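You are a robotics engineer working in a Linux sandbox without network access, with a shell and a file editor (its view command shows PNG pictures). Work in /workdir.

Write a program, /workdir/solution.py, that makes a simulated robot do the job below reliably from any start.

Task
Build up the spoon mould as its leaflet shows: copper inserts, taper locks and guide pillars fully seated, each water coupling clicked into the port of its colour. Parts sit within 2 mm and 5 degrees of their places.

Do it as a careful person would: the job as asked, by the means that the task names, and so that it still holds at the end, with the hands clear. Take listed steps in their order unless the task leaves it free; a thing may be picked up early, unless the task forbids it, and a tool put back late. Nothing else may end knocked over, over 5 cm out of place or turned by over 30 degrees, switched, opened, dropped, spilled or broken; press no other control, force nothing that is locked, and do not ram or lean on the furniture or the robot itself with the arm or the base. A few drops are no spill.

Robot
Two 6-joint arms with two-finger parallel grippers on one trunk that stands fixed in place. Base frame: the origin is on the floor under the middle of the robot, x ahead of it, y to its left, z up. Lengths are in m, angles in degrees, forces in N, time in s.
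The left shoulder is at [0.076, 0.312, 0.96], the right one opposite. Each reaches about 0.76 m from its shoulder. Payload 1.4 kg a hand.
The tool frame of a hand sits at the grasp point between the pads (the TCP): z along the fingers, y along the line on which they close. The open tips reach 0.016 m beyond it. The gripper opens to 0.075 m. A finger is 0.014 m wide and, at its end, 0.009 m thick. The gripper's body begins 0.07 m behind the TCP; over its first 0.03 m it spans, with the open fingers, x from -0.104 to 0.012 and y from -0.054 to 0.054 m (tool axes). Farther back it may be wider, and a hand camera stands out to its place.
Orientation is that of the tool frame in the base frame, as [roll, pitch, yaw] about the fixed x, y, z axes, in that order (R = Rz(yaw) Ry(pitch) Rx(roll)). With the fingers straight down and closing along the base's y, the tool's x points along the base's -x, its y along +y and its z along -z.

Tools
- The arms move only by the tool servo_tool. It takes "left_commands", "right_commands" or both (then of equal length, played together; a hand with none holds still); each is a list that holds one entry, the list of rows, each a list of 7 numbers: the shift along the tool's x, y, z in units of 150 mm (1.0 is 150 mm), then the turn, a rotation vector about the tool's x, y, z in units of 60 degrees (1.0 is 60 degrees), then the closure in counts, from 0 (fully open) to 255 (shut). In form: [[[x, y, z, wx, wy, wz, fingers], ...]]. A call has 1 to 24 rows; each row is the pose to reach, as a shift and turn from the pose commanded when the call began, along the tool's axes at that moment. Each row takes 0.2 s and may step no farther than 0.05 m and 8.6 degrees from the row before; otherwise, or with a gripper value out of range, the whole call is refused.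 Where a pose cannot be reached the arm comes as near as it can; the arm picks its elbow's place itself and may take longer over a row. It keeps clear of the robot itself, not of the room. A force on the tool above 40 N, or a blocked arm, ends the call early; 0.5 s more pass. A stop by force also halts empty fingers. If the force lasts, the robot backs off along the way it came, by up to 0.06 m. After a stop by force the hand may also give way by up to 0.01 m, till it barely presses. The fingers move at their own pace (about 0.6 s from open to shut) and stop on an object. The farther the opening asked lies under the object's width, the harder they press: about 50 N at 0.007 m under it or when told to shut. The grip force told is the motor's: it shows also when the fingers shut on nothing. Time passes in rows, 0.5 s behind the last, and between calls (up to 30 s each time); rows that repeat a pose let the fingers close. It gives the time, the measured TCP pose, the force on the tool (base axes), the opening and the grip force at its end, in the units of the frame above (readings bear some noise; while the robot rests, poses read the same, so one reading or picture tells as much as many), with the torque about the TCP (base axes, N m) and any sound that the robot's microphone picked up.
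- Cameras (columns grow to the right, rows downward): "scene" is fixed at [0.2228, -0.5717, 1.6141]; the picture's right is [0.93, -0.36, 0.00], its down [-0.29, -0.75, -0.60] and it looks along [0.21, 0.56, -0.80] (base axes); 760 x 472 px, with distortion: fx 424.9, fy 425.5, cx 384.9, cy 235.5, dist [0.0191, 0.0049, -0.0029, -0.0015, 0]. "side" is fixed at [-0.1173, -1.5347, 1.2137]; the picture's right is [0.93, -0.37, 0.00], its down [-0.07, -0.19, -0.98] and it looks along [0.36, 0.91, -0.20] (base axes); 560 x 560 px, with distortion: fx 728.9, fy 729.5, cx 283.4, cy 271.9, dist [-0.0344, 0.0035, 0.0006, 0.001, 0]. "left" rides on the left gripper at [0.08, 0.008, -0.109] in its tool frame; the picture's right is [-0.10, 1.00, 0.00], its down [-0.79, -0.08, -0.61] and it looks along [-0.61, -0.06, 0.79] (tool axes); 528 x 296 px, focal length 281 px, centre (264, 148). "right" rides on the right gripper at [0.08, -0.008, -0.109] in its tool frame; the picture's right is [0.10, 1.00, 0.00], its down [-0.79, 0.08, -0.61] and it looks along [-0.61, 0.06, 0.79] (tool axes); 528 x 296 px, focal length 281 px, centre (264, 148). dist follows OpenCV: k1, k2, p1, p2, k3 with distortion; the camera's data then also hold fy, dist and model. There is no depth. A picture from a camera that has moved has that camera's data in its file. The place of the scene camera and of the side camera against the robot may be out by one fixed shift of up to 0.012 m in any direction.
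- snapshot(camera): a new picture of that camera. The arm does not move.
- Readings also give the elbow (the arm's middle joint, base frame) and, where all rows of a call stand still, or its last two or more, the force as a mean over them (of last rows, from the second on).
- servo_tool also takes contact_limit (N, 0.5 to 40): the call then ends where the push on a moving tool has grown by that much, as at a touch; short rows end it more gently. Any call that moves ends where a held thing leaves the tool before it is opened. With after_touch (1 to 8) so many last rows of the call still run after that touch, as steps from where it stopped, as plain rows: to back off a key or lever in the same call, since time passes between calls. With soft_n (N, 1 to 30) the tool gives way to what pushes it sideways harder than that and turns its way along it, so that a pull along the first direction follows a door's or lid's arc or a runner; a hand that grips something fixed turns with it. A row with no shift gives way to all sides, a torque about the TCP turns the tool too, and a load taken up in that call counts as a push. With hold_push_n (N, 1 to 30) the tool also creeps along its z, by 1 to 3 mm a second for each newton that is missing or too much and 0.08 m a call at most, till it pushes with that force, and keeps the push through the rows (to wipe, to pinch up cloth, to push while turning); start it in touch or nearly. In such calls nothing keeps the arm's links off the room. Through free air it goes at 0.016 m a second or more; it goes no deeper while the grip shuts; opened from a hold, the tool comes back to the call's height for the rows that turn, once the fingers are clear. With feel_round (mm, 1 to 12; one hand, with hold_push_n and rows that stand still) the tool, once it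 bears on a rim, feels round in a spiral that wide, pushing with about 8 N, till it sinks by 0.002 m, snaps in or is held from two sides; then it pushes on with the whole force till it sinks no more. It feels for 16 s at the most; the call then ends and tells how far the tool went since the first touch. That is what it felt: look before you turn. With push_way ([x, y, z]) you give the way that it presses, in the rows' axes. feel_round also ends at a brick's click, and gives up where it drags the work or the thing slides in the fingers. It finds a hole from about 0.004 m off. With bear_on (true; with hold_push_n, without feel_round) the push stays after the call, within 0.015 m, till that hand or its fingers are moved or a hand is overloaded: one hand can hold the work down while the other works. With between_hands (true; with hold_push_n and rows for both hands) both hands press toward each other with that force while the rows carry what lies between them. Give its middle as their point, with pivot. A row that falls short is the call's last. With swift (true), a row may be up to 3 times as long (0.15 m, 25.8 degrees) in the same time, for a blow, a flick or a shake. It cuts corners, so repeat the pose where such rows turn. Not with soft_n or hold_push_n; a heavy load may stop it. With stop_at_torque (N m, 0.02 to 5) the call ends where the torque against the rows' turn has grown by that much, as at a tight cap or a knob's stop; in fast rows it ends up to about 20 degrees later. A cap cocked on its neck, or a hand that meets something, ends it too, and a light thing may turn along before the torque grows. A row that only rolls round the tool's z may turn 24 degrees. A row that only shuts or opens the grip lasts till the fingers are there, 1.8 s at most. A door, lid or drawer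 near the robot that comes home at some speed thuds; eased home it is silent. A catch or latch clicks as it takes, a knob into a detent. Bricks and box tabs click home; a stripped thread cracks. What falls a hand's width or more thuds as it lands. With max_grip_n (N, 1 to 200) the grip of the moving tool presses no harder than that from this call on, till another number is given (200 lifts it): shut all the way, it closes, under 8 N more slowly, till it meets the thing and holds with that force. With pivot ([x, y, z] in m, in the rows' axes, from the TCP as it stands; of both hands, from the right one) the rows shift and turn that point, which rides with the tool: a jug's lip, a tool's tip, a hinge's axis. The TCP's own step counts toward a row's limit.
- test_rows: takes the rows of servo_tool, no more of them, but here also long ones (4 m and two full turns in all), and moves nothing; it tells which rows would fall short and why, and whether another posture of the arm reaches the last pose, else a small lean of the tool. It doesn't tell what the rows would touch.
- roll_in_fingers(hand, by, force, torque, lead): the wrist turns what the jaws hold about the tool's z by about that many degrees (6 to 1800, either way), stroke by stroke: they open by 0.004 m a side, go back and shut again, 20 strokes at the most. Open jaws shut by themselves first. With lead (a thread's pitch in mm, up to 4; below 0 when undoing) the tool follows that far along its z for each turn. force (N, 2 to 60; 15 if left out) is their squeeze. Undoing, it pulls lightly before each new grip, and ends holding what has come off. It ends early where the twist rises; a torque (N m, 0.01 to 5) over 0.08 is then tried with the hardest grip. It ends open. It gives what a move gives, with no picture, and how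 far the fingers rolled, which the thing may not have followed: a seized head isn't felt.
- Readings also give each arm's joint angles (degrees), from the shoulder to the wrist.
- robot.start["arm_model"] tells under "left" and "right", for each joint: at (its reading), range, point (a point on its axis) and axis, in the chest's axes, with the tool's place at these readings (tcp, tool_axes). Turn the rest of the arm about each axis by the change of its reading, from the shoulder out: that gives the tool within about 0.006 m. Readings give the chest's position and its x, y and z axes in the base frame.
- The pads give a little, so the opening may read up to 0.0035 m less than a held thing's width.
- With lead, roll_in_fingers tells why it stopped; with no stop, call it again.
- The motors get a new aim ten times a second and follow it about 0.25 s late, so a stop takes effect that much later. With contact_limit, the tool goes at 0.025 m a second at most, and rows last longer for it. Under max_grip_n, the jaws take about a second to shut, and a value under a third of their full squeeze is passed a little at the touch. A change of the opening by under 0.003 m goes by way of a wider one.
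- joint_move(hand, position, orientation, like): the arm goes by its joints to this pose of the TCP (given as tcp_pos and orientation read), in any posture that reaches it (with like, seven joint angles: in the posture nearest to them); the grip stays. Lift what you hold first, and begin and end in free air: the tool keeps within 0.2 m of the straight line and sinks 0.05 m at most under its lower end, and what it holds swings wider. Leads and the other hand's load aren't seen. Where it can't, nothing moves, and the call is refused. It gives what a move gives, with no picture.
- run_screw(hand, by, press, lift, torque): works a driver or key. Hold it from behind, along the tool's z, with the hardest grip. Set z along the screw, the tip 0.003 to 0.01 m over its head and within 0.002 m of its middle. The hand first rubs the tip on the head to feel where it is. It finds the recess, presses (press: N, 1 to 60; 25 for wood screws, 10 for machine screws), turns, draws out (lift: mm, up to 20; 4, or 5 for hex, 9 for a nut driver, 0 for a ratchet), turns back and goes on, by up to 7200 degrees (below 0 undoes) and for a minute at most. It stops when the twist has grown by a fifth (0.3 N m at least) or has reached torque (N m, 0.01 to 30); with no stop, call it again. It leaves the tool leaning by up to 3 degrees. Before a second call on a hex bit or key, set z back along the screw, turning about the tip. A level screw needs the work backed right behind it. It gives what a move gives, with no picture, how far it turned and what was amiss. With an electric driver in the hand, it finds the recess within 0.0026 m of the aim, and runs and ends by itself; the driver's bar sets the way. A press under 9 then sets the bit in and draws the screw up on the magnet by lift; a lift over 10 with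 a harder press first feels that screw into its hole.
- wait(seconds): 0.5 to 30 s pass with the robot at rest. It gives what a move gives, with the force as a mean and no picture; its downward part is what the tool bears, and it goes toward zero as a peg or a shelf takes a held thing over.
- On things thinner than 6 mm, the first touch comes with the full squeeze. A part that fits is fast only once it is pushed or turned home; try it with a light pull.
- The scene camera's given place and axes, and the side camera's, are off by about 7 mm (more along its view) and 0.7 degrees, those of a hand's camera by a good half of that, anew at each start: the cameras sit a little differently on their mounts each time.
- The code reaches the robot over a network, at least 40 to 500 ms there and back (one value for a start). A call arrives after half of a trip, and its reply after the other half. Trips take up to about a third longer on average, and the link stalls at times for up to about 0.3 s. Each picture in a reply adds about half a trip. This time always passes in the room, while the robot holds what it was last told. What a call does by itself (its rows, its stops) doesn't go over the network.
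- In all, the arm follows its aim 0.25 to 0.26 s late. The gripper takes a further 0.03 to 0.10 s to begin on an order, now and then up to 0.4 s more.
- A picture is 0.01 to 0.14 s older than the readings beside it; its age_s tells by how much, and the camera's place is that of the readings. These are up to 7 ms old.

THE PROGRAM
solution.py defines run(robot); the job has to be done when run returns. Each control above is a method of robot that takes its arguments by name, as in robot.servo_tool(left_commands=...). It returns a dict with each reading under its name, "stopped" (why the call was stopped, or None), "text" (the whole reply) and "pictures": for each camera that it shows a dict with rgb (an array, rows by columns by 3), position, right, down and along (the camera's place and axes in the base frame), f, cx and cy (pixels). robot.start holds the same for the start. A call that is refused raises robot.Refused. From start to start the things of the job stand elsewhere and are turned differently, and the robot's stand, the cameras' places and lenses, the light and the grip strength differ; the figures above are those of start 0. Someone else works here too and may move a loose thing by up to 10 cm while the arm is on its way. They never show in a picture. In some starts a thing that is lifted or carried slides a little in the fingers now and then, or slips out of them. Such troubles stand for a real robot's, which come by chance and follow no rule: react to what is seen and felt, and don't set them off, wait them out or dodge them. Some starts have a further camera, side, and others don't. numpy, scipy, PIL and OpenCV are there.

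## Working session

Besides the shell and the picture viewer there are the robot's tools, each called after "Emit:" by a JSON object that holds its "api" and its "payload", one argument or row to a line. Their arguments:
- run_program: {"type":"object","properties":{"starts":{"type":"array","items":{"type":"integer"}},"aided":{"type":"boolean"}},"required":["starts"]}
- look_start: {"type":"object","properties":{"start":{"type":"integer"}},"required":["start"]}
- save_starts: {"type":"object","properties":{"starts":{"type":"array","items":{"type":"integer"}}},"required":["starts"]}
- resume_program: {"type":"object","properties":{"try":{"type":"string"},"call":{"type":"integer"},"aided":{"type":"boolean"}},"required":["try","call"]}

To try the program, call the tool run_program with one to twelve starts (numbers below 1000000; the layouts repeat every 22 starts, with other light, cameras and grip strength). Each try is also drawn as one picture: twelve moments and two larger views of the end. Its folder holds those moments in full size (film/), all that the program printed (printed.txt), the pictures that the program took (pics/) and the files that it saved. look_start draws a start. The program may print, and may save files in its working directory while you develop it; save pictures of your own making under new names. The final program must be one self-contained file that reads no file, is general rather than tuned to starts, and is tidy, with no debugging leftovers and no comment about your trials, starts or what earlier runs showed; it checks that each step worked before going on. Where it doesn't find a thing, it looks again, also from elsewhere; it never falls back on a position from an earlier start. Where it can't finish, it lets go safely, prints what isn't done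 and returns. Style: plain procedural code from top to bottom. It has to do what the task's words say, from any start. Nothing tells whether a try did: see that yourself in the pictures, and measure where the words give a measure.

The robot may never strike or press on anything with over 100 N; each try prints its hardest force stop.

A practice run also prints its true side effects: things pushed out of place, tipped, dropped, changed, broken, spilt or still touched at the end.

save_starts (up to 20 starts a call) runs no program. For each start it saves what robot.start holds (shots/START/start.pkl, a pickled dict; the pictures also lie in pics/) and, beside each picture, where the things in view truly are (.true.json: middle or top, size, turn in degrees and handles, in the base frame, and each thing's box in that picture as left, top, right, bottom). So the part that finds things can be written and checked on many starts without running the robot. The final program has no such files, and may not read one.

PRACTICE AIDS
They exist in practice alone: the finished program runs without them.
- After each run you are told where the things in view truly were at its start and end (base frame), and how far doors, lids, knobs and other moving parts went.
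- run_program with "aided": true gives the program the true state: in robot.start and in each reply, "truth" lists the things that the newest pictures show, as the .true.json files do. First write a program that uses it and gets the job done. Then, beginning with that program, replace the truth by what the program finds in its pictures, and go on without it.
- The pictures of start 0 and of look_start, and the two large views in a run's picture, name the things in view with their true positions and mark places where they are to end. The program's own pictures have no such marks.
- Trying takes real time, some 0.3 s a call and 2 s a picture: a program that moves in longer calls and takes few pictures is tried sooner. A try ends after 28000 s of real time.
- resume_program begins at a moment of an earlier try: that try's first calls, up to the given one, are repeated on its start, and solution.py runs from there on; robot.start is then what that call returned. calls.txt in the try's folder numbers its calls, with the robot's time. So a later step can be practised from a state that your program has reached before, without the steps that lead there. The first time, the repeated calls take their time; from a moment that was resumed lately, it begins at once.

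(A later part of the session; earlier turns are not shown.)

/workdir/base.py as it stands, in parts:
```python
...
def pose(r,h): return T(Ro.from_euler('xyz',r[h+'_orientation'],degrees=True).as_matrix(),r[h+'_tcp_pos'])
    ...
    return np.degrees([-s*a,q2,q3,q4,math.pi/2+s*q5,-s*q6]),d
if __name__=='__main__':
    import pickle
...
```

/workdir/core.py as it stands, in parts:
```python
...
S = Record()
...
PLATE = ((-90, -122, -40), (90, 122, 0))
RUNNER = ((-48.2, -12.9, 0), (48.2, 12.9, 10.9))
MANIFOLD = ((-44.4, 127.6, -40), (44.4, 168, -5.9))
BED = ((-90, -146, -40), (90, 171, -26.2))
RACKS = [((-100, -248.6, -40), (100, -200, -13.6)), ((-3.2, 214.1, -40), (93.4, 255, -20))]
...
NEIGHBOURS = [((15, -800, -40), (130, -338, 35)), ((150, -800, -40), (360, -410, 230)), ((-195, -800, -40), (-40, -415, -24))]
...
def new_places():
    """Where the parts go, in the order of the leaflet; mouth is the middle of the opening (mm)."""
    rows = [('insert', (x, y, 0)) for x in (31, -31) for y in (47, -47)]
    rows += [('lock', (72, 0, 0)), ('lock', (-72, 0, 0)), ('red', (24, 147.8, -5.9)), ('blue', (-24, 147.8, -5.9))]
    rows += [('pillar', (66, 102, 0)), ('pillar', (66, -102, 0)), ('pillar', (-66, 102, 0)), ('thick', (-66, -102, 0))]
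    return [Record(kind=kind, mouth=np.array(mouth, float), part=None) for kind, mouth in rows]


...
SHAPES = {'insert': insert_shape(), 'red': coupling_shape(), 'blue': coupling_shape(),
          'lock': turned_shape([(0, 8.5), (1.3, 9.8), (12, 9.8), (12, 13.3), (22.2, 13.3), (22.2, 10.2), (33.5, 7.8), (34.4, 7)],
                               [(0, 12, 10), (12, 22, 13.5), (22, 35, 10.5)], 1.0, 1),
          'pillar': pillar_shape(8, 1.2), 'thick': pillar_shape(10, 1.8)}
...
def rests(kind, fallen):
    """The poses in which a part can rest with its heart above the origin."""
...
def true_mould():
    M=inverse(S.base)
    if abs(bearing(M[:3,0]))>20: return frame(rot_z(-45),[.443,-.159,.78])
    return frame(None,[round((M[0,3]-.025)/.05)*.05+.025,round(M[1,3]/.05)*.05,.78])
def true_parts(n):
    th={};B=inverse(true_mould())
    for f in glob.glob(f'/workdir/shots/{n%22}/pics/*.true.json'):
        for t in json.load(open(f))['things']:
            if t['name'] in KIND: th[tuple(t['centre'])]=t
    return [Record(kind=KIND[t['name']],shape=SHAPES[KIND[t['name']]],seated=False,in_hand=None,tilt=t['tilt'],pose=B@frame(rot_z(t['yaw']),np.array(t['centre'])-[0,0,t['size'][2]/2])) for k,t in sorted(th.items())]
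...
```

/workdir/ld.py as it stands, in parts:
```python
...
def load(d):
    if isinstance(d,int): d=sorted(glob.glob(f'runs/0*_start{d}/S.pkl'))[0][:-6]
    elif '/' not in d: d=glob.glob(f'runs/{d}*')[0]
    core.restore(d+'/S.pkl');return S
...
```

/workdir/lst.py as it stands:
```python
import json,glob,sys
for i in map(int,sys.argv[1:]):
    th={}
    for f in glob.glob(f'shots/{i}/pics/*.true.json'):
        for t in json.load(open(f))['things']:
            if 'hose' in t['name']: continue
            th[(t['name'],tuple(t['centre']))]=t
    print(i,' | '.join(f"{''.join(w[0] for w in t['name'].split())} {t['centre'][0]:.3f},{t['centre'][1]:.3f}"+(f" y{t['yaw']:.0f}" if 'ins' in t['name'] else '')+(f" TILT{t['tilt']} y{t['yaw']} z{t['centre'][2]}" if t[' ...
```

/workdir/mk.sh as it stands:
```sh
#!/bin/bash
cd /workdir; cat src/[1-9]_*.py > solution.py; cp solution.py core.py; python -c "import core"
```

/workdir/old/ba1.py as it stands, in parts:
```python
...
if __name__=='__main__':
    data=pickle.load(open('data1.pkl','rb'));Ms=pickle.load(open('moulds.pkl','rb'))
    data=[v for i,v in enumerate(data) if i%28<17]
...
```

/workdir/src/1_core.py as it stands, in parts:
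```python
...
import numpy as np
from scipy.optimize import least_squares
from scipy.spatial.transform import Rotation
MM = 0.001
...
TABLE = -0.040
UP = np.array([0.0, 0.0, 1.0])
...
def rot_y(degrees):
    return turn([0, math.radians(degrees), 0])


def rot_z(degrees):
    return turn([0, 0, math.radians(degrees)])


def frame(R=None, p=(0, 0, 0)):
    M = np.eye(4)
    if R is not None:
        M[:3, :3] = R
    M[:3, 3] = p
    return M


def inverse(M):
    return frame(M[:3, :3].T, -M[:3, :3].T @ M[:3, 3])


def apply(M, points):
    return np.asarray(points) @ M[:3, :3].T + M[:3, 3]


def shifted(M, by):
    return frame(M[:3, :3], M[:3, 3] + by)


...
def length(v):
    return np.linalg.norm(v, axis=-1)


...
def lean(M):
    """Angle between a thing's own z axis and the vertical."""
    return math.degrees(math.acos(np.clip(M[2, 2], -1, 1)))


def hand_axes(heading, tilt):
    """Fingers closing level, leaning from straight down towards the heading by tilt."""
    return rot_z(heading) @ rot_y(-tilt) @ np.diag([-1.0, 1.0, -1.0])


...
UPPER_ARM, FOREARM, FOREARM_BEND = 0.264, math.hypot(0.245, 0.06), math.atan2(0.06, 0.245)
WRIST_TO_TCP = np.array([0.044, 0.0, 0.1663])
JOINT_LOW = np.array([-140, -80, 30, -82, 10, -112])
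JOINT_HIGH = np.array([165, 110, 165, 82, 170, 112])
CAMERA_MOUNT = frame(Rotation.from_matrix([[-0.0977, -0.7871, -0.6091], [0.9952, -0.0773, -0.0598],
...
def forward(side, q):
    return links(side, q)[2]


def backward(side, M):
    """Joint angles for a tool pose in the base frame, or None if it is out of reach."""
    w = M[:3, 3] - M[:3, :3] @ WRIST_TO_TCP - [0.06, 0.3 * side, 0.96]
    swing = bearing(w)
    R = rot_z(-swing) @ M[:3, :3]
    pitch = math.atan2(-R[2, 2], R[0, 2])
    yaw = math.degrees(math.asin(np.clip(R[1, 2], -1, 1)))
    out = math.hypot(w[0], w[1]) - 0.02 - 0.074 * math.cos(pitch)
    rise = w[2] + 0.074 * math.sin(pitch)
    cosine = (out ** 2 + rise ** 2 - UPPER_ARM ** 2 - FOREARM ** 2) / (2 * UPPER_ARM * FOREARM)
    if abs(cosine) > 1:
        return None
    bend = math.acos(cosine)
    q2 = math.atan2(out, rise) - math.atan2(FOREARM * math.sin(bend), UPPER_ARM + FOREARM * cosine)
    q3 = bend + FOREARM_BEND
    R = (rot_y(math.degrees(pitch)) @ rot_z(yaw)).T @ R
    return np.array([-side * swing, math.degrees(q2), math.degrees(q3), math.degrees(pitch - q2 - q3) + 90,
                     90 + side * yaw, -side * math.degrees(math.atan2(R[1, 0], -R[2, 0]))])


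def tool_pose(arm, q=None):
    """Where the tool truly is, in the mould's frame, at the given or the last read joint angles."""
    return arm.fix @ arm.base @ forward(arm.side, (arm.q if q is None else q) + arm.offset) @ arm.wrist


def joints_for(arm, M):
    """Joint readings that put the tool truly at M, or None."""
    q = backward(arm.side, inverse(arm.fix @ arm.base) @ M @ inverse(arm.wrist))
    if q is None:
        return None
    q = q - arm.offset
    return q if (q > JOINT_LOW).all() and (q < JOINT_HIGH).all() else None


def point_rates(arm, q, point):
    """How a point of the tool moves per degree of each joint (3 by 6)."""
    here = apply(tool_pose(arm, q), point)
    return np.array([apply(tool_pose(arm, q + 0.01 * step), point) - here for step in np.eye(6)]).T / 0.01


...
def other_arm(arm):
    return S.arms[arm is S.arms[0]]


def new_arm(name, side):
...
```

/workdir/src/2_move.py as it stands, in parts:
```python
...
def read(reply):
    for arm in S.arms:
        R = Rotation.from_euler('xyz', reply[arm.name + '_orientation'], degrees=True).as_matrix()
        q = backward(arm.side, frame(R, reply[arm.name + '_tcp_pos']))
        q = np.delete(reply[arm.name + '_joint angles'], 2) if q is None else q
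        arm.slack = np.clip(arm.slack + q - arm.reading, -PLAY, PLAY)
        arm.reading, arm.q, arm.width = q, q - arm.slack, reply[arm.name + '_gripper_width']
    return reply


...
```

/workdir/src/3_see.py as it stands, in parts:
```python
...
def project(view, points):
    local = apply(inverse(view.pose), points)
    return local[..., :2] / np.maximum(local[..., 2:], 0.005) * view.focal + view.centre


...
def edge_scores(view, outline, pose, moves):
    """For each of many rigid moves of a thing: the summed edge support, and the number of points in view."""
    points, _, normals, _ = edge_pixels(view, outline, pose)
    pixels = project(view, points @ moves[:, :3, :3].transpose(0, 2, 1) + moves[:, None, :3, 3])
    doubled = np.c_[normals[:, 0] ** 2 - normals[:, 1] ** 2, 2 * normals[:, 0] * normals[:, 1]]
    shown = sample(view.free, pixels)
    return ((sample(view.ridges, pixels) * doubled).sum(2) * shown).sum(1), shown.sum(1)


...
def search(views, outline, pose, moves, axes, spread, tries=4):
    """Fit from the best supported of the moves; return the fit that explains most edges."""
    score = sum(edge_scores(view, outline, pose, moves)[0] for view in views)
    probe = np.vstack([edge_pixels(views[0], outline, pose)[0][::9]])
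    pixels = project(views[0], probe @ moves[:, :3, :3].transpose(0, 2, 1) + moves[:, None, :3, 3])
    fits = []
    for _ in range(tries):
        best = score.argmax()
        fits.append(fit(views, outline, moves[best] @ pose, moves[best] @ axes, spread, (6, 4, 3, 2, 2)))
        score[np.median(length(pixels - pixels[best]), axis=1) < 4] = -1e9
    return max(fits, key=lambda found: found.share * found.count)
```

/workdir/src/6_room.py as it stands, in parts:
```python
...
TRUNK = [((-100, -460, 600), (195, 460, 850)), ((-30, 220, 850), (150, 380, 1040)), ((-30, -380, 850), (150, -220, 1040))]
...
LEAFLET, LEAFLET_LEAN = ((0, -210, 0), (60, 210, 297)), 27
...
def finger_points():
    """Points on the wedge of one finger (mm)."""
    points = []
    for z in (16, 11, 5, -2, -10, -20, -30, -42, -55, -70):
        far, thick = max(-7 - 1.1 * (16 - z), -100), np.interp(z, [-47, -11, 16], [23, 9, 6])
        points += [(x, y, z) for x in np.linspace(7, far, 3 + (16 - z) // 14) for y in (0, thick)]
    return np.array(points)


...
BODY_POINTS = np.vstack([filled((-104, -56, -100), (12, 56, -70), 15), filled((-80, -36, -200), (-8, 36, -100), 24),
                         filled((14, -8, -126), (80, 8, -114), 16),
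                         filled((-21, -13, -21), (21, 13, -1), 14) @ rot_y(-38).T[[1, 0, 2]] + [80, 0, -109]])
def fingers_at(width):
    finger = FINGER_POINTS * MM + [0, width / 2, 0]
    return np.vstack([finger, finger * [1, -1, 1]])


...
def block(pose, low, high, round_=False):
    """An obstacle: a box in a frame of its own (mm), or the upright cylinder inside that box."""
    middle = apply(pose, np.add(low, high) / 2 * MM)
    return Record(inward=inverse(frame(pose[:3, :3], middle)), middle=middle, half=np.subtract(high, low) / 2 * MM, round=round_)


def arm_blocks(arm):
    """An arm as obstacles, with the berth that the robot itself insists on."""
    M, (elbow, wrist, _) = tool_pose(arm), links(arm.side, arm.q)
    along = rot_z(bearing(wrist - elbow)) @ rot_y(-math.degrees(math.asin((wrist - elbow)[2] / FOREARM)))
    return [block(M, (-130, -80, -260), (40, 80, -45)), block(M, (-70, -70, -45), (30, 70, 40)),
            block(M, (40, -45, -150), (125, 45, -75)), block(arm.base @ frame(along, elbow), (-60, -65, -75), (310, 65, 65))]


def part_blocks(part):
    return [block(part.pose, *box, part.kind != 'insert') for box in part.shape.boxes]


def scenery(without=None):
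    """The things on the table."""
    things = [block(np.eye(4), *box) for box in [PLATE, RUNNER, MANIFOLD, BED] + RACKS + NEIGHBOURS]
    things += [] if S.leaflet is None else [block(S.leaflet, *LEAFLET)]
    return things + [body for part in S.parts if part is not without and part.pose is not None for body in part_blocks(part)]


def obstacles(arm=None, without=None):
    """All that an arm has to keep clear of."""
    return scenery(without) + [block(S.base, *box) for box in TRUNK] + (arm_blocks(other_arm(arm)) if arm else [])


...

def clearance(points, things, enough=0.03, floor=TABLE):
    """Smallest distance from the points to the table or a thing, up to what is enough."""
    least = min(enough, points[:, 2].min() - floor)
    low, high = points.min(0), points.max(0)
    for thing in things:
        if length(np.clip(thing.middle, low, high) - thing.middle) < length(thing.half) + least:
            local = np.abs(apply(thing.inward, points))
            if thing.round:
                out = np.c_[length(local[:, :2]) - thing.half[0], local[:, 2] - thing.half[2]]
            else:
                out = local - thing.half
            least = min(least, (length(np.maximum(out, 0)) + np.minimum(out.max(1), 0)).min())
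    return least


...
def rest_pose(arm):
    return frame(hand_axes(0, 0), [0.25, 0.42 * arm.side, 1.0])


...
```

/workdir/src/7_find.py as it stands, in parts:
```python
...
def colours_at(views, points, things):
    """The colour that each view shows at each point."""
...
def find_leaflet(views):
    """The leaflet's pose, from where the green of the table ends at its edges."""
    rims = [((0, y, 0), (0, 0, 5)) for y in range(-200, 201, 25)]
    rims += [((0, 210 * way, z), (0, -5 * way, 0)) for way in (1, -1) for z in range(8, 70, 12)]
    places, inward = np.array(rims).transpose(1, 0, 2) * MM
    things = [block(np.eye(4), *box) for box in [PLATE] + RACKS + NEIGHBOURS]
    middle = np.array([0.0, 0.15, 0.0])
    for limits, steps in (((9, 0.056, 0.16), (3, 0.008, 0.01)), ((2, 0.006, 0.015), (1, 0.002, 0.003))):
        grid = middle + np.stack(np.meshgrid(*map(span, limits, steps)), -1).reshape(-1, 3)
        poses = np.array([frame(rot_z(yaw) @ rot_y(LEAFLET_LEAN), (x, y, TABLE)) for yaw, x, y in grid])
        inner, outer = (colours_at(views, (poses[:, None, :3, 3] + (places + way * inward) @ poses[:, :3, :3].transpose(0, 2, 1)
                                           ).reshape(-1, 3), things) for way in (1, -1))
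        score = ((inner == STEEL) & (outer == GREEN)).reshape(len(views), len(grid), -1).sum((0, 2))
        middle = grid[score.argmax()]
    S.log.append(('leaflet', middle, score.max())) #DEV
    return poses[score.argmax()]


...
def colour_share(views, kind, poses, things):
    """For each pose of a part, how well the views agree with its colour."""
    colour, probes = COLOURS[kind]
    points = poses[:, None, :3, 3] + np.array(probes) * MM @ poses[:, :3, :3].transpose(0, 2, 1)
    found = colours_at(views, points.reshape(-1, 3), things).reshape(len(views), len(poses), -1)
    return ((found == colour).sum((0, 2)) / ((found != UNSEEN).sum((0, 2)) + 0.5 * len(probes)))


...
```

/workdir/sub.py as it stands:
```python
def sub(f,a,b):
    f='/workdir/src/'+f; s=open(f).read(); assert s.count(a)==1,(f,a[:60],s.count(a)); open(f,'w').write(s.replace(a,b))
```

```bash
cd /workdir; ls old; python - <<'E'
from ld import *
load('015')
for l in S.log:
    if l[0]=='follow':
        _,name,last,aim,q,way,run,w=l
        print(name[0],w,'q',last[1:4].round(0),'run',(run*way).round(1),'lag',((aim-q)*way).round(1),'err',((q-last)*way).round(2))
E
```

```text
ba0.py
ba1.py
core1.py
data1.pkl
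data2.pkl
data3.pkl
exp15.py
fing0.py
fing1.py
fit0.py
kerr.py
kerr2.py
kin0.py
kp.py
m2.py
mont.py
src1
t1.py
t2.py
t3.py
t3b.py
t3c.py
vis0.py
l None q [ 23. 116.  17.] run [ 66.8  26.4  13.1 -62.8  23.9  68.9] lag [0.3 1.5 0.4 1.1 1.4 0.9] err [ 0.1   0.17  0.5   0.2  -0.06  0.21]
l None q [ 32. 114.   9.] run [-2.8  8.7 -2.  -8.  -0.9 -2.9] lag [0.5 1.5 1.1 1.6 1.1 0.6] err [-0.23  0.13  0.06 -0.38  0.18  0.32]
l 4.0 q [58. 54. 38.] run [-12.7  35.2   3.3  -4.   -9.5 -22.4] lag [ 0.2  0.3 -0.1  3.7  0.6  0.6] err [ 0.11 -0.27 -0.05 -0.49  0.26  0.25]
r None q [52. 50. 50.] run [ 46.3  55.5 -52.4 -30.3 -32.5 -19. ] lag [0.1 1.9 2.1 0.8 1.3 1.1] err [ 0.11 -0.53 -0.59  0.6  -0.14 -0.03]
l 4.0 q [59. 51. 39.] run [ 0.   1.8 -2.5  1.1  0.5  0.5] lag [-0.   1.   3.5  0.2  1.9  0.9] err [ 0.   -0.98 -1.44 -0.76 -0.1   0.12]
l 4.0 q [58. 53. 37.] run [0.  0.  0.  1.3 0.  0. ] lag [-0.  -0.  -0.  -0.7  0.   0. ] err [ 0.    0.   -0.    0.16  0.    0.  ]
l 4.0 q [61. 53. 37.] run [0.  2.2 0.  0.  0.  0. ] lag [-0.   0.8 -0.  -0.   0.   0. ] err [ 0.  -0.4 -0.   0.   0.   0. ]
l 4.0 q [60. 54. 36.] run [ 0.  -0.2  1.1 -1.5  0.  -0.2] lag [-0.   3.4  0.6  3.9  0.   0.7] err [ 0.   -0.09 -0.74 -0.63  0.    0.1 ]
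l None q [58. 45. 46.] run [ 0.  -1.9 -7.8  9.7  0.   0. ] lag [0.  1.9 1.9 2.  0.  0. ] err [ 0.   -0.16 -0.29 -0.65  0.   -0.  ]
r None q [ -2. 102.  80.] run [-46.6 -56.   68.1  31.   34.1  18.8] lag [0.4 1.3 1.4 0.8 1.3 1. ] err [-0.04  0.54 -0.38  0.27 -0.08  0.01]
l None q [ 26. 109.  39.] run [ -19.6  -32.6   63.6   -6.3  -26.  -102.4] lag [0.7 1.9 0.8 1.2 1.6 1.3] err [-0.38 -0.15  0.02  0.34 -0.35 -0.5 ]
l None q [ 33. 113.  29.] run [ 1.8  6.5  3.3 -9.8  0.   1.5] lag [0.6 1.6 0.4 0.9 0.  0.6] err [-0.25  0.37  0.43  0.54 -0.    0.43]
l 1.0 q [54. 63. 46.] run [25.  30.4  3.7 -5.1 18.1 95.3] lag [0.2 1.4 0.7 1.6 1.2 0.8] err [ 0.24  0.05 -0.24 -0.19  0.19  0.11]
r None q [ 14. 111.  18.] run [ 50.8  16.7   9.5 -62.1 -23.4  -0.9] lag [0.3 1.4 0.7 1.1 1.2 0.9] err [-0.07  0.14  0.38  0.03  0.02  0.13]
l 1.0 q [53. 65. 44.] run [-0.3 -0.9  2.4 -2.4 -0.7  0.1] lag [0.6 3.1 1.  1.7 1.3 0.5] err [-0.16 -0.9  -0.49 -0.26  0.03  0.33]
l 1.0 q [54. 64. 44.] run [ 0.   0.   0.   1.3 -1.3  0. ] lag [-0.  -0.  -0.   0.8  1.3  0. ] err [ 0.    0.    0.    0.69  0.   -0.  ]
l 1.0 q [54. 65. 43.] run [0.  0.  0.  1.3 0.  0. ] lag [-0.  -0.  -0.   1.3 -0.  -0. ] err [0.   0.   0.   0.19 0.   0.  ]
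l 1.0 q [54. 65. 43.] run [0.  0.  0.  1.3 0.  0. ] lag [-0.  -0.  -0.   1.2 -0.   0. ] err [ 0.    0.    0.    0.23  0.   -0.  ]
l 1.0 q [54. 65. 43.] run [0.  0.8 0.  0.  0.  0. ] lag [-0.   2.1 -0.  -0.  -0.  -0. ] err [ 0.   -0.58  0.    0.    0.    0.  ]
l 1.0 q [54. 67. 41.] run [-0.1  0.3  1.9 -2.8 -0.5 -0.3] lag [0.5 1.7 1.3 2.4 1.7 0.8] err [-0.13 -0.24 -0.62 -0.86 -0.34  0.1 ]
l None q [51. 60. 50.] run [ 0.  -3.1 -5.9  9.   0.   0. ] lag [-0.   2.   0.9  1.2 -0.   0. ] err [ 0.   -0.18  0.82  0.39  0.   -0.  ]
r None q [ -2. 102.  80.] run [-50.7 -16.4 -10.1  62.1  23.6   0.9] lag [0.6 1.1 1.3 1.3 1.2 0.7] err [-0.23  0.54  0.34 -0.28  0.01  0.31]
l None q [ 26. 111.  19.] run [-12.4 -25.5  52.2 -32.6  10.1  15. ] lag [0.4 1.9 0.7 1.5 1.3 0.9] err [ 0.04 -0.07  0.13 -0.13 -0.01 -0.07]
l None q [ 35. 109.  12.] run [-1.7  8.8 -2.2 -6.9 -0.4 -1.6] lag [0.4 1.4 1.1 1.4 1.  0.5] err [-0.01  0.37  0.32  0.07  0.28  0.39]
l 0.4 q [49. 70. 47.] run [ -7.5  22.    1.7  -2.6 -34.9 -93.1] lag [0.5 1.4 1.  1.8 1.7 1. ] err [-0.15  0.21 -0.22 -0.3  -0.31 -0.16]
r None q [28. 89. 24.] run [ 81.3  30.1 -12.2 -56.3  14.6  48.5] lag [0.3 1.3 1.1 1.5 1.2 0.9] err [-0.03  0.14  0.39 -0.36 -0.01  0.15]
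l 0.4 q [51. 68. 48.] run [ 0.9  1.4 -2.2  0.9  1.9  0.4] lag [0.5 1.6 1.1 0.8 1.3 0.9] err [-0.21 -0.08  0.31  0.62 -0.07 -0.02]
l 0.4 q [51. 67. 48.] run [0.  0.  0.  1.3 1.3 0. ] lag [-0.  -0.  -0.   1.4  1.3 -0. ] err [ 0.    0.   -0.    0.05 -0.05  0.  ]
l 0.4 q [51. 67. 48.] run [0.  0.  0.  1.3 0.  0. ] lag [-0.  -0.  -0.   1.3 -0.   0. ] err [ 0.    0.    0.    0.12  0.   -0.  ]
l 0.4 q [53. 67. 48.] run [0.  1.9 0.  0.  0.  0. ] lag [-0.   2.1 -0.   0.  -0.  -0. ] err [ 0.   -0.59  0.   -0.   -0.    0.  ]
l 0.4 q [53. 69. 45.] run [ 0.2  0.2  2.3 -3.4  0.6  0. ] lag [0.4 1.5 1.9 3.  1.9 0. ] err [-0.06  0.01 -1.08 -1.48 -0.65 -0.  ]
l None q [49. 65. 53.] run [ 0.  -3.5 -5.4  8.9  0.   0. ] lag [-0.   1.6  1.2  1.8 -0.   0. ] err [-0.    0.33  0.07 -0.27  0.   -0.  ]
r None q [ -2. 102.  80.] run [-81.5 -29.7  13.4  56.5 -14.9 -49.2] lag [0.4 1.1 0.9 1.3 1.3 1.2] err [-0.    0.41  0.1  -0.21 -0.12 -0.17]
l None q [ -2. 102.  80.] run [-37.9 -50.7  37.5  26.5  18.9  40.5] lag [0.5 1.2 0.8 1.2 1.4 1. ] err [-0.08  0.62  0.12  0.38 -0.03 -0.15]
r None q [ 25. 113.  37.] run [ 79.8  27.2  11.2 -42.7  43.7 115.6] lag [0.1 1.1 0.6 1.1 1.2 0.8] err [0.11 0.29 0.36 0.21 0.06 0.15]
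r None q [ 29. 117.  23.] run [ -6.2   3.9   3.7 -13.9  -0.4  -8.5] lag [0.5 1.3 1.1 1.6 1.1 0.8] err [-0.05  0.07 -0.27 -0.41  0.16  0.24]
r 1.2 q [54. 64. 15.] run [-22.   37.    6.2 -29.1 -36.8 -71.4] lag [0.2 0.7 0.8 2.9 1.1 0.9] err [ 0.26  0.09 -0.21 -0.57  0.07  0.15]
l None q [40. 73. 32.] run [ 46.1  42.8 -29.2 -48.7 -23.2 -10.9] lag [0.2 1.6 1.4 1.5 1.3 0.6] err [ 0.15  0.09 -0.15 -0.04  0.09  0.23]
r 1.2 q [56. 63. 15.] run [ 0.5  1.2 -0.9 -0.7  0.1  0.2] lag [0.6 1.5 1.4 2.4 1.3 0.9] err [-0.45 -0.68  0.37  0.1   0.01  0.06]
r 1.2 q [55. 62. 15.] run [ 0.   0.   0.   0.  -1.3  0. ] lag [-0.  -0.  -0.  -0.   1.3  0. ] err [ 0.    0.    0.   -0.   -0.18 -0.  ]
r 1.2 q [55. 62. 15.] run [ 0.   0.   0.   1.3 -1.3  0. ] lag [-0.  -0.  -0.   0.6  1.1 -0. ] err [ 0.    0.   -0.   -0.51  0.08  0.  ]
r 1.2 q [55. 62. 15.] run [ 0.   0.   0.   1.3 -1.3  0. ] lag [-0.  -0.  -0.   0.4  1.   0. ] err [ 0.    0.    0.   -0.3   0.17 -0.  ]
r 1.2 q [57. 62. 15.] run [0.  2.3 0.  0.  0.  0. ] lag [-0.   1.7 -0.  -0.   0.  -0. ] err [ 0.  -0.7  0.  -0.   0.   0. ]
r 1.2 q [58. 65. 10.] run [ 0.4  1.8  2.6 -5.   1.5  0. ] lag [ 0.3  2.8  2.4  5.8  1.5 -0. ] err [-0.1  -1.78 -1.73 -3.36 -0.2  -0.  ]
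r None q [54. 61. 17.] run [ 0.  -4.1 -4.   8.1  0.   0. ] lag [-0.   1.7  1.   1.6 -0.   0. ] err [ 0.   -0.3   0.45 -0.48  0.   -0.  ]
l None q [ -2. 102.  80.] run [-46.2 -42.3  29.4  48.6  23.3  11.3] lag [0.4 1.2 1.1 1.1 1.3 0.8] err [ 0.03  0.42 -0.22  0.39  0.01  0.14]
r None q [ -2. 102.  80.] run [-51.9 -56.5  47.   62.4  -6.4 -35.2] lag [0.7 1.2 1.3 1.  1.4 1.1] err [-0.41  0.25 -0.3   0.34 -0.16 -0.18]
```

```bash
cd /workdir; python - <<'E'
import pickle
for n in (0,22,15):
    s=pickle.load(open(f'shots/{n}/start.pkl','rb'))
    print(n,s['chest position'])
    if n==0:
        for j in s['arm_model']['left']['joints'] if 'joints' in s['arm_model']['left'] else s['arm_model']['left']: print(j)
E
python lst.py 0 22 44 | cut -c1-150; cat t8.py
```

```text
0 [-0.0001, -0.0, 0.9599]
at
range
point
axis
slides
tcp
tool_axes
22 [-0.0002, 0.0001, 0.96]
15 [-0.0, 0.0001, 0.9601]
0 bwc 0.476,0.203 | ci 0.421,-0.011 y151 | ci 0.422,0.098 y101 | ci 0.510,-0.257 y62 | ci 0.721,0.311 y8 | gp 0.379,-0.101 | gp 0.416,-0.160 | gp 0.45
22 bwc 0.476,0.203 | ci 0.421,-0.011 y151 | ci 0.422,0.098 y101 | ci 0.510,-0.257 y62 | ci 0.721,0.311 y8 | gp 0.379,-0.101 | gp 0.416,-0.160 | gp 0.4
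44 bwc 0.476,0.203 | ci 0.421,-0.011 y151 | ci 0.422,0.098 y101 | ci 0.510,-0.257 y62 | ci 0.721,0.311 y8 | gp 0.379,-0.101 | gp 0.416,-0.160 | gp 0.4
from ld import *
import core
core.restore('runs/011_start0/S.pkl');S.parts=[];things=obstacles()
print(inverse(S.base)[:3,3])
for mx,my in ((.525,0),(.525,.1),(.575,.05),(.625,0),(.625,.1)):
  S.base=inverse(frame(None,[mx,my,.78]))
  for a in S.arms: a.base=S.base;a.offset*=0;a.wrist=np.eye(4)
  print('mould',mx,my)
  for pl in S.places:
    s=f'{pl.kind:7s}{pl.mouth[0]:4.0f}{pl.mouth[1]:5.0f} '
    for arm in S.arms:
        c=[min(seat_strain(arm,pl,side_hold(sp,t,TIP_HEIGHTS[pl.kind][-1]),things) for sp in spins_for(pl.kind)) for t in range(0,66,5)]
        s+=' |'+''.join('.' if x>1e9 else str(min(9,int(x))) for x in c)
    print(s)
```

View /workdir/shots/15/pics/000_scene.png

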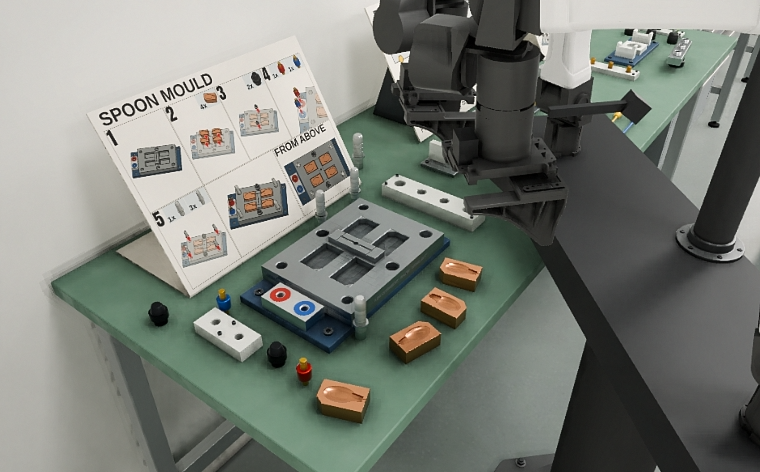

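```bash
cd /workdir; python - <<'E'
import pickle
s=pickle.load(open(f'shots/0/start.pkl','rb'));print(s['arm_model']['left']['range'],s['arm_model']['right']['range'])
E
mkdir -p bak; cp -r src bak/src_$(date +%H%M)
python - <<'E'
from sub import sub
s=open('src/1_core.py').read()
i=s.index('def backward');j=s.index('def tool_pose')
s=s[:i]+'''def backward(side, M):
    """Joint angles for one or many tool poses in the base frame; NaN where a pose is out of reach."""
    x, y, z = np.moveaxis(M[..., :3, 3] - M[..., :3, :3] @ WRIST_TO_TCP - [0.06, 0.3 * side, 0.96], -1, 0)
    swing = np.arctan2(y, x)
    c, s, up = np.cos(swing)[..., None], np.sin(swing)[..., None], M[..., 2, :3]
    ahead, aside = c * M[..., 0, :3] + s * M[..., 1, :3], c * M[..., 1, :3] - s * M[..., 0, :3]
    pitch, yaw = np.arctan2(-up[..., 2], ahead[..., 2]), np.arcsin(np.clip(aside[..., 2], -1, 1))
    out, rise = np.hypot(x, y) - 0.02 - 0.074 * np.cos(pitch), z + 0.074 * np.sin(pitch)
    cosine = (out ** 2 + rise ** 2 - UPPER_ARM ** 2 - FOREARM ** 2) / (2 * UPPER_ARM * FOREARM)
    bend = np.arccos(np.where(np.abs(cosine) <= 1, cosine, np.nan))
    q2 = np.arctan2(out, rise) - np.arctan2(FOREARM * np.sin(bend), UPPER_ARM + FOREARM * cosine)
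    q3 = bend + FOREARM_BEND
    along = np.cos(pitch) * ahead[..., 0] - np.sin(pitch) * up[..., 0]
    across = np.sin(pitch) * ahead[..., 0] + np.cos(pitch) * up[..., 0]
    roll = np.arctan2(np.cos(yaw) * aside[..., 0] - np.sin(yaw) * along, -across)
    return np.degrees(np.stack([-side * swing, q2, q3, pitch - q2 - q3 + math.pi / 2, math.pi / 2 + side * yaw, -side * roll], -1))


'''+s[j:]
i=s.index('def joints_for');j=s.index('def point_rates')
s=s[:i]+'''def true_joints(arm, M):
    """Joint readings that put the tool truly at one or many poses, and how far they are from their limits."""
    q = backward(arm.side, inverse(arm.fix @ arm.base) @ M @ inverse(arm.wrist)) - arm.offset
    return q, np.nan_to_num(np.minimum(q - JOINT_LOW, JOINT_HIGH - q), nan=-1.0)


def joints_for(arm, M):
    """Joint readings that put the tool truly at M, or None."""
    q, spare = true_joints(arm, M)
    return q if spare.min() > 0 else None


'''+s[j:]
s=s.replace('''def apply(M, points):
    return np.asarray(points) @ M[:3, :3].T + M[:3, 3]
''','''def apply(M, points):
    return np.asarray(points) @ M[:3, :3].T + M[:3, 3]


def apply_each(poses, points):
    return points @ poses[:, :3, :3].transpose(0, 2, 1) + poses[:, None, :3, 3]
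''').replace('''    return frame(M[:3, :3], M[:3, 3] + by)
''','''    moved = M.copy()
    moved[..., :3, 3] += by
    return moved
''')
open('src/1_core.py','w').write(s)
sub('2_move.py',"q = np.delete(reply[arm.name + '_joint angles'], 2) if q is None else q","q = q if q[2] > 35 else np.delete(reply[arm.name + '_joint angles'], 2)")
sub('3_see.py',"project(view, points @ moves[:, :3, :3].transpose(0, 2, 1) + moves[:, None, :3, 3])","project(view, apply_each(moves, points))")
sub('3_see.py',"project(views[0], probe @ moves[:, :3, :3].transpose(0, 2, 1) + moves[:, None, :3, 3])","project(views[0], apply_each(moves, probe))")
sub('7_find.py',"poses[:, None, :3, 3] + np.array(probes) * MM @ poses[:, :3, :3].transpose(0, 2, 1)","apply_each(poses, np.array(probes) * MM)")
sub('7_find.py',"""(colours_at(views, (poses[:, None, :3, 3] + (places + way * inward) @ poses[:, :3, :3].transpose(0, 2, 1)
                                           ).reshape(-1, 3), things) for way in (1, -1))""","(colours_at(views, apply_each(poses, places + way * inward).reshape(-1, 3), things) for way in (1, -1))")
E
./mk.sh; python - <<'E'
from ld import *
r=np.random.default_rng(0);e=0
Q=r.uniform([-100,-20,30,-80,15,-110],[100,80,150,80,165,110],(300,6))
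for sd in(1,-1):
    M=np.array([forward(sd,q) for q in Q]);d=np.abs(backward(sd,M)-Q).max(1);print((d<1e-6).mean(),Q[d>1e-6][:4])
t=time.time();[backward(1,M[0]) for _ in range(1000)];print(time.time()-t)
E
grep -n "^[A-Z_]* = \|^def " old/../base.py | head -5; sed -n 1,12p runs/016_start0/printed.txt; tail -20 runs/016_start0/printed.txt
```

```text
[[-148.0, 173.0], [-88.0, 118.0], [0.0, 0.0], [2.0, 175.0], [-88.0, 88.0], [2.0, 178.0], [-118.0, 118.0]] [[-148.0, 173.0], [-88.0, 118.0], [0.0, 0.0], [2.0, 175.0], [-88.0, 88.0], [2.0, 178.0], [-118.0, 118.0]]
0.9933333333333333 [[ 90.03 -16.95  37.93 -75.55 114.89 -61.55]
 [  1.05  75.63 136.76  71.59  42.42  73.62]]
0.9933333333333333 [[ 90.03 -16.95  37.93 -75.55 114.89 -61.55]
 [  1.05  75.63 136.76  71.59  42.42  73.62]]
0.08780384063720703
4:def rv(v): return cv2.Rodrigues(np.asarray(v,float))[0]
5:def lg(R): return Ro.from_matrix(R).as_rotvec()
6:def rz(a): return rv([0,0,a])
7:def ry(a): return rv([0,a,0])
8:def rx(a): return rv([a,0,0])
lock 0.0
   refit 0.96 80 [ 3.17 -5.6  -0.69]
   at grip [ 0.13 -0.01 -0.53  1.71 -2.16  0.32]
   shut 0.0257 50.1
blue 0.32469780317881825
   refit 0.77 83 [ 1.57 -0.03  0.12]
   at grip [-0.11 -0.04 -0.22 -0.95  1.57  1.09]
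   shut 0.0182 49.9
red 0.5776000000000097
   refit 0.77 87 [-1.39  0.81  0.37]
   at grip [-0.27  0.17 -0.3  -1.12  0.01 -2.38]
   shut 0.0184 49.6
lock 0.0
   refit 0.96 80 [ 3.17 -5.6  -0.69]
   at grip [ 0.13 -0.01 -0.53  1.71 -2.16  0.32]
   shut 0.0257 50.1
blue 0.32469780317881825
   refit 0.77 83 [ 1.57 -0.03  0.12]
   at grip [-0.11 -0.04 -0.22 -0.95  1.57  1.09]
   shut 0.0182 49.9
red 0.5776000000000097
   refit 0.77 87 [-1.39  0.81  0.37]
   at grip [-0.27  0.17 -0.3  -1.12  0.01 -2.38]
   shut 0.0184 49.6
pillar 0.0
   refit 0.95 109 [-0.02 -0.04  0.54]
   at grip [ 0.35 -0.33 -0.08 -1.6  -2.86 -0.11]
   shut 0.0148 49.8
thick 0.10688685406297552
   refit 0.86 118 [ 1.67 -1.99  1.4 ]
   at grip [-0.02 -0.19  0.17 -0.91 -0.66 -0.9 ]
   shut 0.019 50.4
```

```bash
cd /workdir; python - <<'E'
from sub import sub
sub('1_core.py',"JOINT_LOW = np.array([-140, -80, 30, -82, 10, -112])","JOINT_LOW = np.array([-140, -80, 22, -83, 10, -113])")
sub('1_core.py',"JOINT_HIGH = np.array([165, 110, 165, 82, 170, 112])","JOINT_HIGH = np.array([165, 110, 165, 83, 170, 113])")
sub('1_core.py',"from scipy.optimize","from scipy.ndimage import map_coordinates\nfrom scipy.optimize")
sub('6_room.py','''            local = np.abs(apply(thing.inward, points))
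            if thing.round:
                out = np.c_[length(local[:, :2]) - thing.half[0], local[:, 2] - thing.half[2]]
            else:
                out = local - thing.half
            least = min(least, (length(np.maximum(out, 0)) + np.minimum(out.max(1), 0)).min())
''','''            least = min(least, distances(thing, points).min())
''')
sub('6_room.py','''def clearance(''','''def distances(thing, points):
    out = np.abs(apply(thing.inward, points)) - thing.half
    if thing.round:
        out = np.stack([length(out[..., :2] + thing.half[:2]) - thing.half[0], out[..., 2]], -1)
    return length(np.maximum(out, 0)) + np.minimum(out.max(-1), 0)


def clearance(''')
sub('6_room.py','''def scenery(without=None):
    """The things on the table."""
    things = [block(np.eye(4), *box) for box in [PLATE, RUNNER, MANIFOLD, BED] + RACKS + NEIGHBOURS]
    things += [] if S.leaflet is None else [block(S.leaflet, *LEAFLET)]
    return things + [body for part in S.parts if part is not without and part.pose is not None for body in part_blocks(part)]


def obstacles(arm=None, without=None):
    """All that an arm has to keep clear of."""
    return scenery(without) + [block(S.base, *box) for box in TRUNK] + (arm_blocks(other_arm(arm)) if arm else [])
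''','''def fixtures():
    things = [block(np.eye(4), *box) for box in [PLATE, RUNNER, MANIFOLD, BED] + RACKS + NEIGHBOURS]
    return things + [block(S.base, *box) for box in TRUNK] + ([] if S.leaflet is None else [block(S.leaflet, *LEAFLET)])


def bodies(*without):
    return [body for part in S.parts if part.pose is not None and all(part is not one for one in without)
            for body in part_blocks(part)]


def scenery(without=None):
    return fixtures() + bodies(without)


def obstacles(arm, without=None):
    """All that an arm has to keep clear of."""
    return scenery(without) + arm_blocks(other_arm(arm))
''')
sub('6_room.py',"for z in (16, 11, 5, -2, -10, -20, -30, -42, -55, -70):","for z in (16, 11, 6, 0, -6, -13, -21, -30, -42, -55, -70):")
sub('6_room.py',"np.linspace(7, far, 3 + (16 - z) // 14)","np.linspace(7, far, min(3 + (16 - z) // 9, 8))")
E
cat > src/8_plan.py <<'E'
# ---------------------------------------------------------------- choosing grips and moves

GRIP_POINT = np.array([0.002, 0.0, 0.011])
GRIP_WIDTH = {'lock': 0.0265, 'red': 0.020, 'blue': 0.020, 'pillar': 0.016, 'thick': 0.020}
SEAT_DEPTH = {'insert': 0.013, 'lock': 0.012, 'red': 0.014, 'blue': 0.014, 'pillar': 0.026, 'thick': 0.026}
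# Heights on a part (mm) for the middle of the pads, and what each costs. The first is used on fallen parts too.
PAD_HEIGHTS = {'insert': [(13, 0), (24.3, 0)], 'lock': [(18.5, 0), (23, 2), (30, 6)], 'red': [(23.5, 0), (29, 3)],
               'blue': [(23.5, 0), (29, 3)], 'pillar': [(54, 0.3), (45, 0), (64, 2)], 'thick': [(54, 0.3), (45, 0), (64, 2)]}
# How deep the hand has to take a part before it lets go, and what it costs not to take it all the way.
RELEASE_DEPTHS = {'insert': [(0.002, 0), (-0.002, 5)], 'lock': [(0.006, 0), (0.001, 3), (-0.003, 6)],
                  'red': [(0.014, 0), (0.006, 4)], 'blue': [(0.014, 0), (0.006, 4)],
                  'pillar': [(0.026, 0), (0.012, 4)], 'thick': [(0.026, 0), (0.012, 4)]}
FIELD_LOW, FIELD_STEP, FIELD_SIZE = np.array([-0.46, -0.60, -0.048]), 0.004, (205, 290, 76)


def distance_field(things, field=None):
    """A grid of the distances to the nearest thing, up to 3 cm."""
    field = np.full(FIELD_SIZE, 0.03, np.float32) if field is None else field.copy()
    for thing in things:
        extent = np.abs(thing.inward[:3, :3].T) @ thing.half + 0.034
        low, high = (np.clip((thing.middle + way * extent - FIELD_LOW) / FIELD_STEP, 0, FIELD_SIZE).astype(int) for way in (-1, 1))
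        cells = tuple(map(slice, low, high))
        field[cells] = np.minimum(field[cells], distances(thing, FIELD_LOW + FIELD_STEP * np.moveaxis(np.mgrid[cells], 0, -1)))
    return field


def room(field, poses, points, floor=TABLE):
    """For each pose, the smallest distance of these points to the table or a thing."""
    least = np.empty(len(poses))
    for first in range(0, len(poses), 500):
        placed = apply_each(poses[first:first + 500], points)
        near = map_coordinates(field, np.moveaxis((placed - FIELD_LOW) / FIELD_STEP, -1, 0), order=1, mode='nearest')
        least[first:first + 500] = np.minimum(near, placed[..., 2] - floor).min(1)
    return least


def side_hold(spin, tilt, height):
    """The hand's pose in a part's frame, with the middle of the pads on its axis at this height (mm)."""
    R = hand_axes(spin, tilt)
    return frame(R, UP * height * MM - R @ GRIP_POINT)


def grips_for(kind, fallen):
    """The ways to hold a part. Each has the hand's poses that give the same hold, turned about the part's axis."""
    grips = []
    for i, (height, cost) in enumerate(PAD_HEIGHTS[kind]):
        tilts = list(range(-40, 76, 5))
        if fallen and i == 0:
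            tilts += list(range(-180, -45, 10)) + list(range(80, 180, 10))
        for tilt in tilts:
            if kind == 'insert':
                grips += [Record(holds=[side_hold(spin, tilt, height)], width=width, cost=cost, note=(spin, tilt, height))
                          for spin, width in ((90, 0.062), (-90, 0.062), (0, 0.038), (180, 0.038))]
            else:
                grips.append(Record(holds=[side_hold(spin, tilt, height) for spin in range(0, 360, 15)],
                                    width=GRIP_WIDTH[kind], cost=cost, note=(tilt, height)))
    return grips


def opening_for(width):
    return min(0.075, width + 0.014)


def strain(arm, hands, width, field):
    """How awkward each pose of the hand is: near to things, or to the end of the reach. Infinite if impossible."""
    q, spare = true_joints(arm, hands)
    cost = np.full(len(hands), np.inf)
    good = np.flatnonzero((spare.min(1) > 0) & (np.abs(hands[:, 2, 1]) < 0.2) & (hands[:, 2, 2] < -0.2))
    body = np.minimum(room(field, hands[good], BODY_POINTS * MM), 0.025)
    good, body = good[body > 0.002], body[body > 0.002]
    fingers = np.minimum(room(field, hands[good], fingers_at(width), TABLE - 0.006), 0.010)
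    limits = np.maximum(0, 12 - spare[good][:, [0, 1, 3, 4, 5]]).sum(1)
    cost[good] = (((0.010 - fingers) / 0.005) ** 2 + ((0.025 - body) / 0.010) ** 2 + (np.maximum(0, 60 - q[good, 2]) / 12) ** 2
                  + (limits / 6) ** 2 + (hands[good, 2, 1] / 0.15) ** 2 + np.where(fingers < -0.001, np.inf, 0))
    return cost


def grip_strains(poses, grips, wanted, field, spare):
    """Strain and best hold for each pose of a part, arm and wanted grip, with the fingers this much wider than the part."""
    cost = np.full((len(poses), 2, len(grips)), np.inf)
    spin = np.zeros(cost.shape, int)
    widths = np.array([grip.width for grip in grips])
    for a, arm in enumerate(S.arms):
        for width in set(widths):
            chosen = np.flatnonzero(wanted[a] & (widths == width))
            if len(chosen) and len(poses):
                hands = poses[:, None, None] @ np.array([grips[g].holds for g in chosen])
                each = strain(arm, hands.reshape(-1, 4, 4), min(0.075, width + spare), field).reshape(hands.shape[:3])
                cost[:, a, chosen], spin[:, a, chosen] = each.min(2), each.argmin(2)
    return cost, spin


def mouth_pose(place):
    """A part's pose just as it enters its place."""
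    return frame(rot_z(math.copysign(90, place.mouth[1])), place.mouth * MM)


def seat_costs(place, grips, field):
    """Cost, best hold and depth of seating a part, for each arm and grip."""
    depths, extras = np.array(RELEASE_DEPTHS[place.kind]).T
    poses = np.array([shifted(mouth_pose(place), -UP * depth) for depth in depths])
    cost, spin = grip_strains(poses, grips, np.ones((2, len(grips)), bool), field, 0.008)
    tilts = np.array([180 - lean(grip.holds[0]) for grip in grips])
    cost += extras[:, None, None] + np.abs(tilts - 20) / 40
    for a, arm in enumerate(S.arms):
        for g in np.flatnonzero(np.isfinite(cost[:, a]).any(0)):
            above = [shifted(mouth_pose(place), UP * 0.025) @ grips[g].holds[s] for s in spin[:, a, g]]
            cost[true_joints(arm, np.array(above))[1].min(1) <= 0, a, g] = np.inf
    best = cost.argmin(0)
    return cost.min(0), np.take_along_axis(spin, best[None], 0)[0], depths[best]


def spare_poses(kind, fallen, field):
    """Poses in which a part may be set down on the free table before the robot, and what each costs."""
    postures = rests(kind, False) + ([pose for pose in rests(kind, True) if 80 < lean(pose) < 100] if fallen else [])
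    postures = [shifted(pose, -apply(pose, UP * SHAPES[kind].height / 2) * [1, 1, 0]) for pose in postures]
    poses = np.array([shifted(pose, (x, y, TABLE)) for x in (-0.19, -0.163, -0.135, -0.09, -0.05)
                      for y in np.arange(-0.35, 0.281, 0.035) for pose in postures])
    gap = room(field, poses, SHAPES[kind].points, -1)
    return poses[gap > 0.012], (0.03 - gap[gap > 0.012]) / 0.012


def best_move(part, place, field, stops):
    """The first move of the cheapest way for a part into a place, with up to so many stops on the table."""
    fallen = lean(part.pose) > 20
    grips = grips_for(part.kind, fallen)
    grip_cost = np.array([grip.cost for grip in grips])
    pick, pick_spin = (x[0] for x in grip_strains(part.pose[None], grips, np.ones((2, len(grips)), bool), field, 0.014))
    onward, spin, depth = seat_costs(place, grips, field)
    goal = np.tile(mouth_pose(place), (2, len(grips), 1, 1))
    best = Record(cost=math.inf)
    for stop in range(stops + 1):
        if stop == 1:
            poses, pose_cost = spare_poses(part.kind, fallen, field)
            table, table_spin = grip_strains(poses, grips, np.isfinite(pick) | np.isfinite(onward) | fallen, field, 0.014)
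        if stop:
            pause = (table + onward + grip_cost).min((1, 2)) + pose_cost + (8 if part.kind in ('red', 'blue') else 4)
            choice = (table + pause[:, None, None]).argmin(0)
            onward, spin = (np.take_along_axis(x, choice[None], 0)[0] for x in (table + pause[:, None, None], table_spin))
            goal = poses[choice]
        total = pick + grip_cost + onward
        a, g = np.unravel_index(total.argmin(), total.shape)
        if total[a, g] < best.cost:
            hold = grips[g].holds[pick_spin[a, g]]
            best = Record(cost=total[a, g], arm=S.arms[a], part=part, place=None if stop else place, depth=depth[a, g], hold=hold,
                          width=grips[g].width, goal=goal[a, g] @ grips[g].holds[spin[a, g]] @ inverse(hold))
            best.note = (stop, grips[g].note, round(pick[a, g], 1), round(onward[a, g], 1)) #DEV
        if best.cost < 6 + 4 * stop or not np.isfinite(pick).any() or not np.isfinite(onward).any():
            break
    return best


E
cat > t23.py <<'E'
from ld import *
MOULD=pickle.load(open('moulds.pkl','rb'))
def world(n):
    S.robot=None;S.log=[];S.views=[];S.places=new_places();S.arms=[new_arm('left',1),new_arm('right',-1)]
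    x,y=MOULD[n][:2] if not hasattr(MOULD[n],'shape') or MOULD[n].ndim==1 else MOULD[n][:2,3]
    S.base=inverse(frame(rot_z(-45 if n==15 else 0),[x,y,.78]));S.base=inverse(true_mould())
    for a in S.arms: a.base=S.base;a.q=backward(a.side,rest_pose(a))
    S.parts=true_parts(n)
    for p in S.parts:
        if p.tilt:
            c=apply(p.pose,[0,0,.011 if p.kind=='blue' else .01]);b={(7,'blue'):(104,60),(7,'pillar'):(178,94),(11,'blue'):(21,90),(13,'blue'):(17,90)}[n,p.kind]
            R=rot_z(b[0])@rot_y(b[1]);cz={7:-.025 if p.kind=='blue' else -.030}.get(n,-.030);p.pose=frame(R,np.r_[c[:2],cz]-R[:,2]*p.shape.height/2)
    S.leaflet=frame(rot_y(27),{0:(.14,-.1),14:(.12,-.02),11:(.14,.02),18:(.14,0)}.get(n,(.14 if -S.base[0,3]>.56 and n!=15 and n!=3 else .16,0))+(TABLE,))
    S.field=distance_field(fixtures())
if __name__=='__main__':
  for n in map(int,sys.argv[1:]) if len(sys.argv)>1 else range(22):
    world(n);t=time.time();out=[]
    for place in S.places:
        for k in range(4):
            cand=[p for p in S.parts if p.kind==place.kind and not p.seated]
            F=[distance_field(bodies(p),S.field) for p in cand]
            m=min((best_move(p,place,f,0) for p,f in zip(cand,F)),key=lambda m:m.cost)
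            if m.cost>6: m=min((best_move(p,place,f,3 if lean(p.pose)>20 else 1) for p,f in zip(cand,F)),key=lambda m:m.cost)
            if m.cost==math.inf:
                out.append(f'{place.kind}:NONE');m.part=cand[0];m.place=place;m.goal=mouth_pose(place)
            else: out.append(f'{place.kind[0]}{m.arm.name[0].upper()}{m.cost:.0f}'+('>' if m.place is None else '')+(str(m.note).replace('np.float64','').replace(' ','') if m.cost>10 else ''))
            m.part.pose=m.goal
            if m.place: m.part.pose=shifted(m.goal,-UP*SEAT_DEPTH[place.kind]);m.part.seated=True;place.part=m.part;break
    print(n,inverse(S.base)[:2,3]*1000,f'{time.time()-t:.0f}s',*out,flush=True)
E
./mk.sh; python -c "
import pickle;print(pickle.load(open('moulds.pkl','rb'))[3])"; timeout 500 python t23.py 0 1 7
```

```text
[[ 1.     0.     0.     0.568]
 [ 0.     1.     0.    -0.004]
 [ 0.     0.     1.     0.78 ]
 [ 0.     0.     0.     1.   ]]
0 [575.  50.] 7s iL2 iL4 iR3 iL3 lL2 lL1 rL4 bL2 pL0 pR1 pL0 tR1
1 [525.   0.] 6s iL1 iR1 iL2 iR0 lL1 lL1 rL2 bL2 pR2 pR0 pR1 tR0
7 [525.   0.] 6s iL1 iR1 iL0 iR0 lL1 lL1 rL2 bL6 pL0 pR3 pL2 tR2
```

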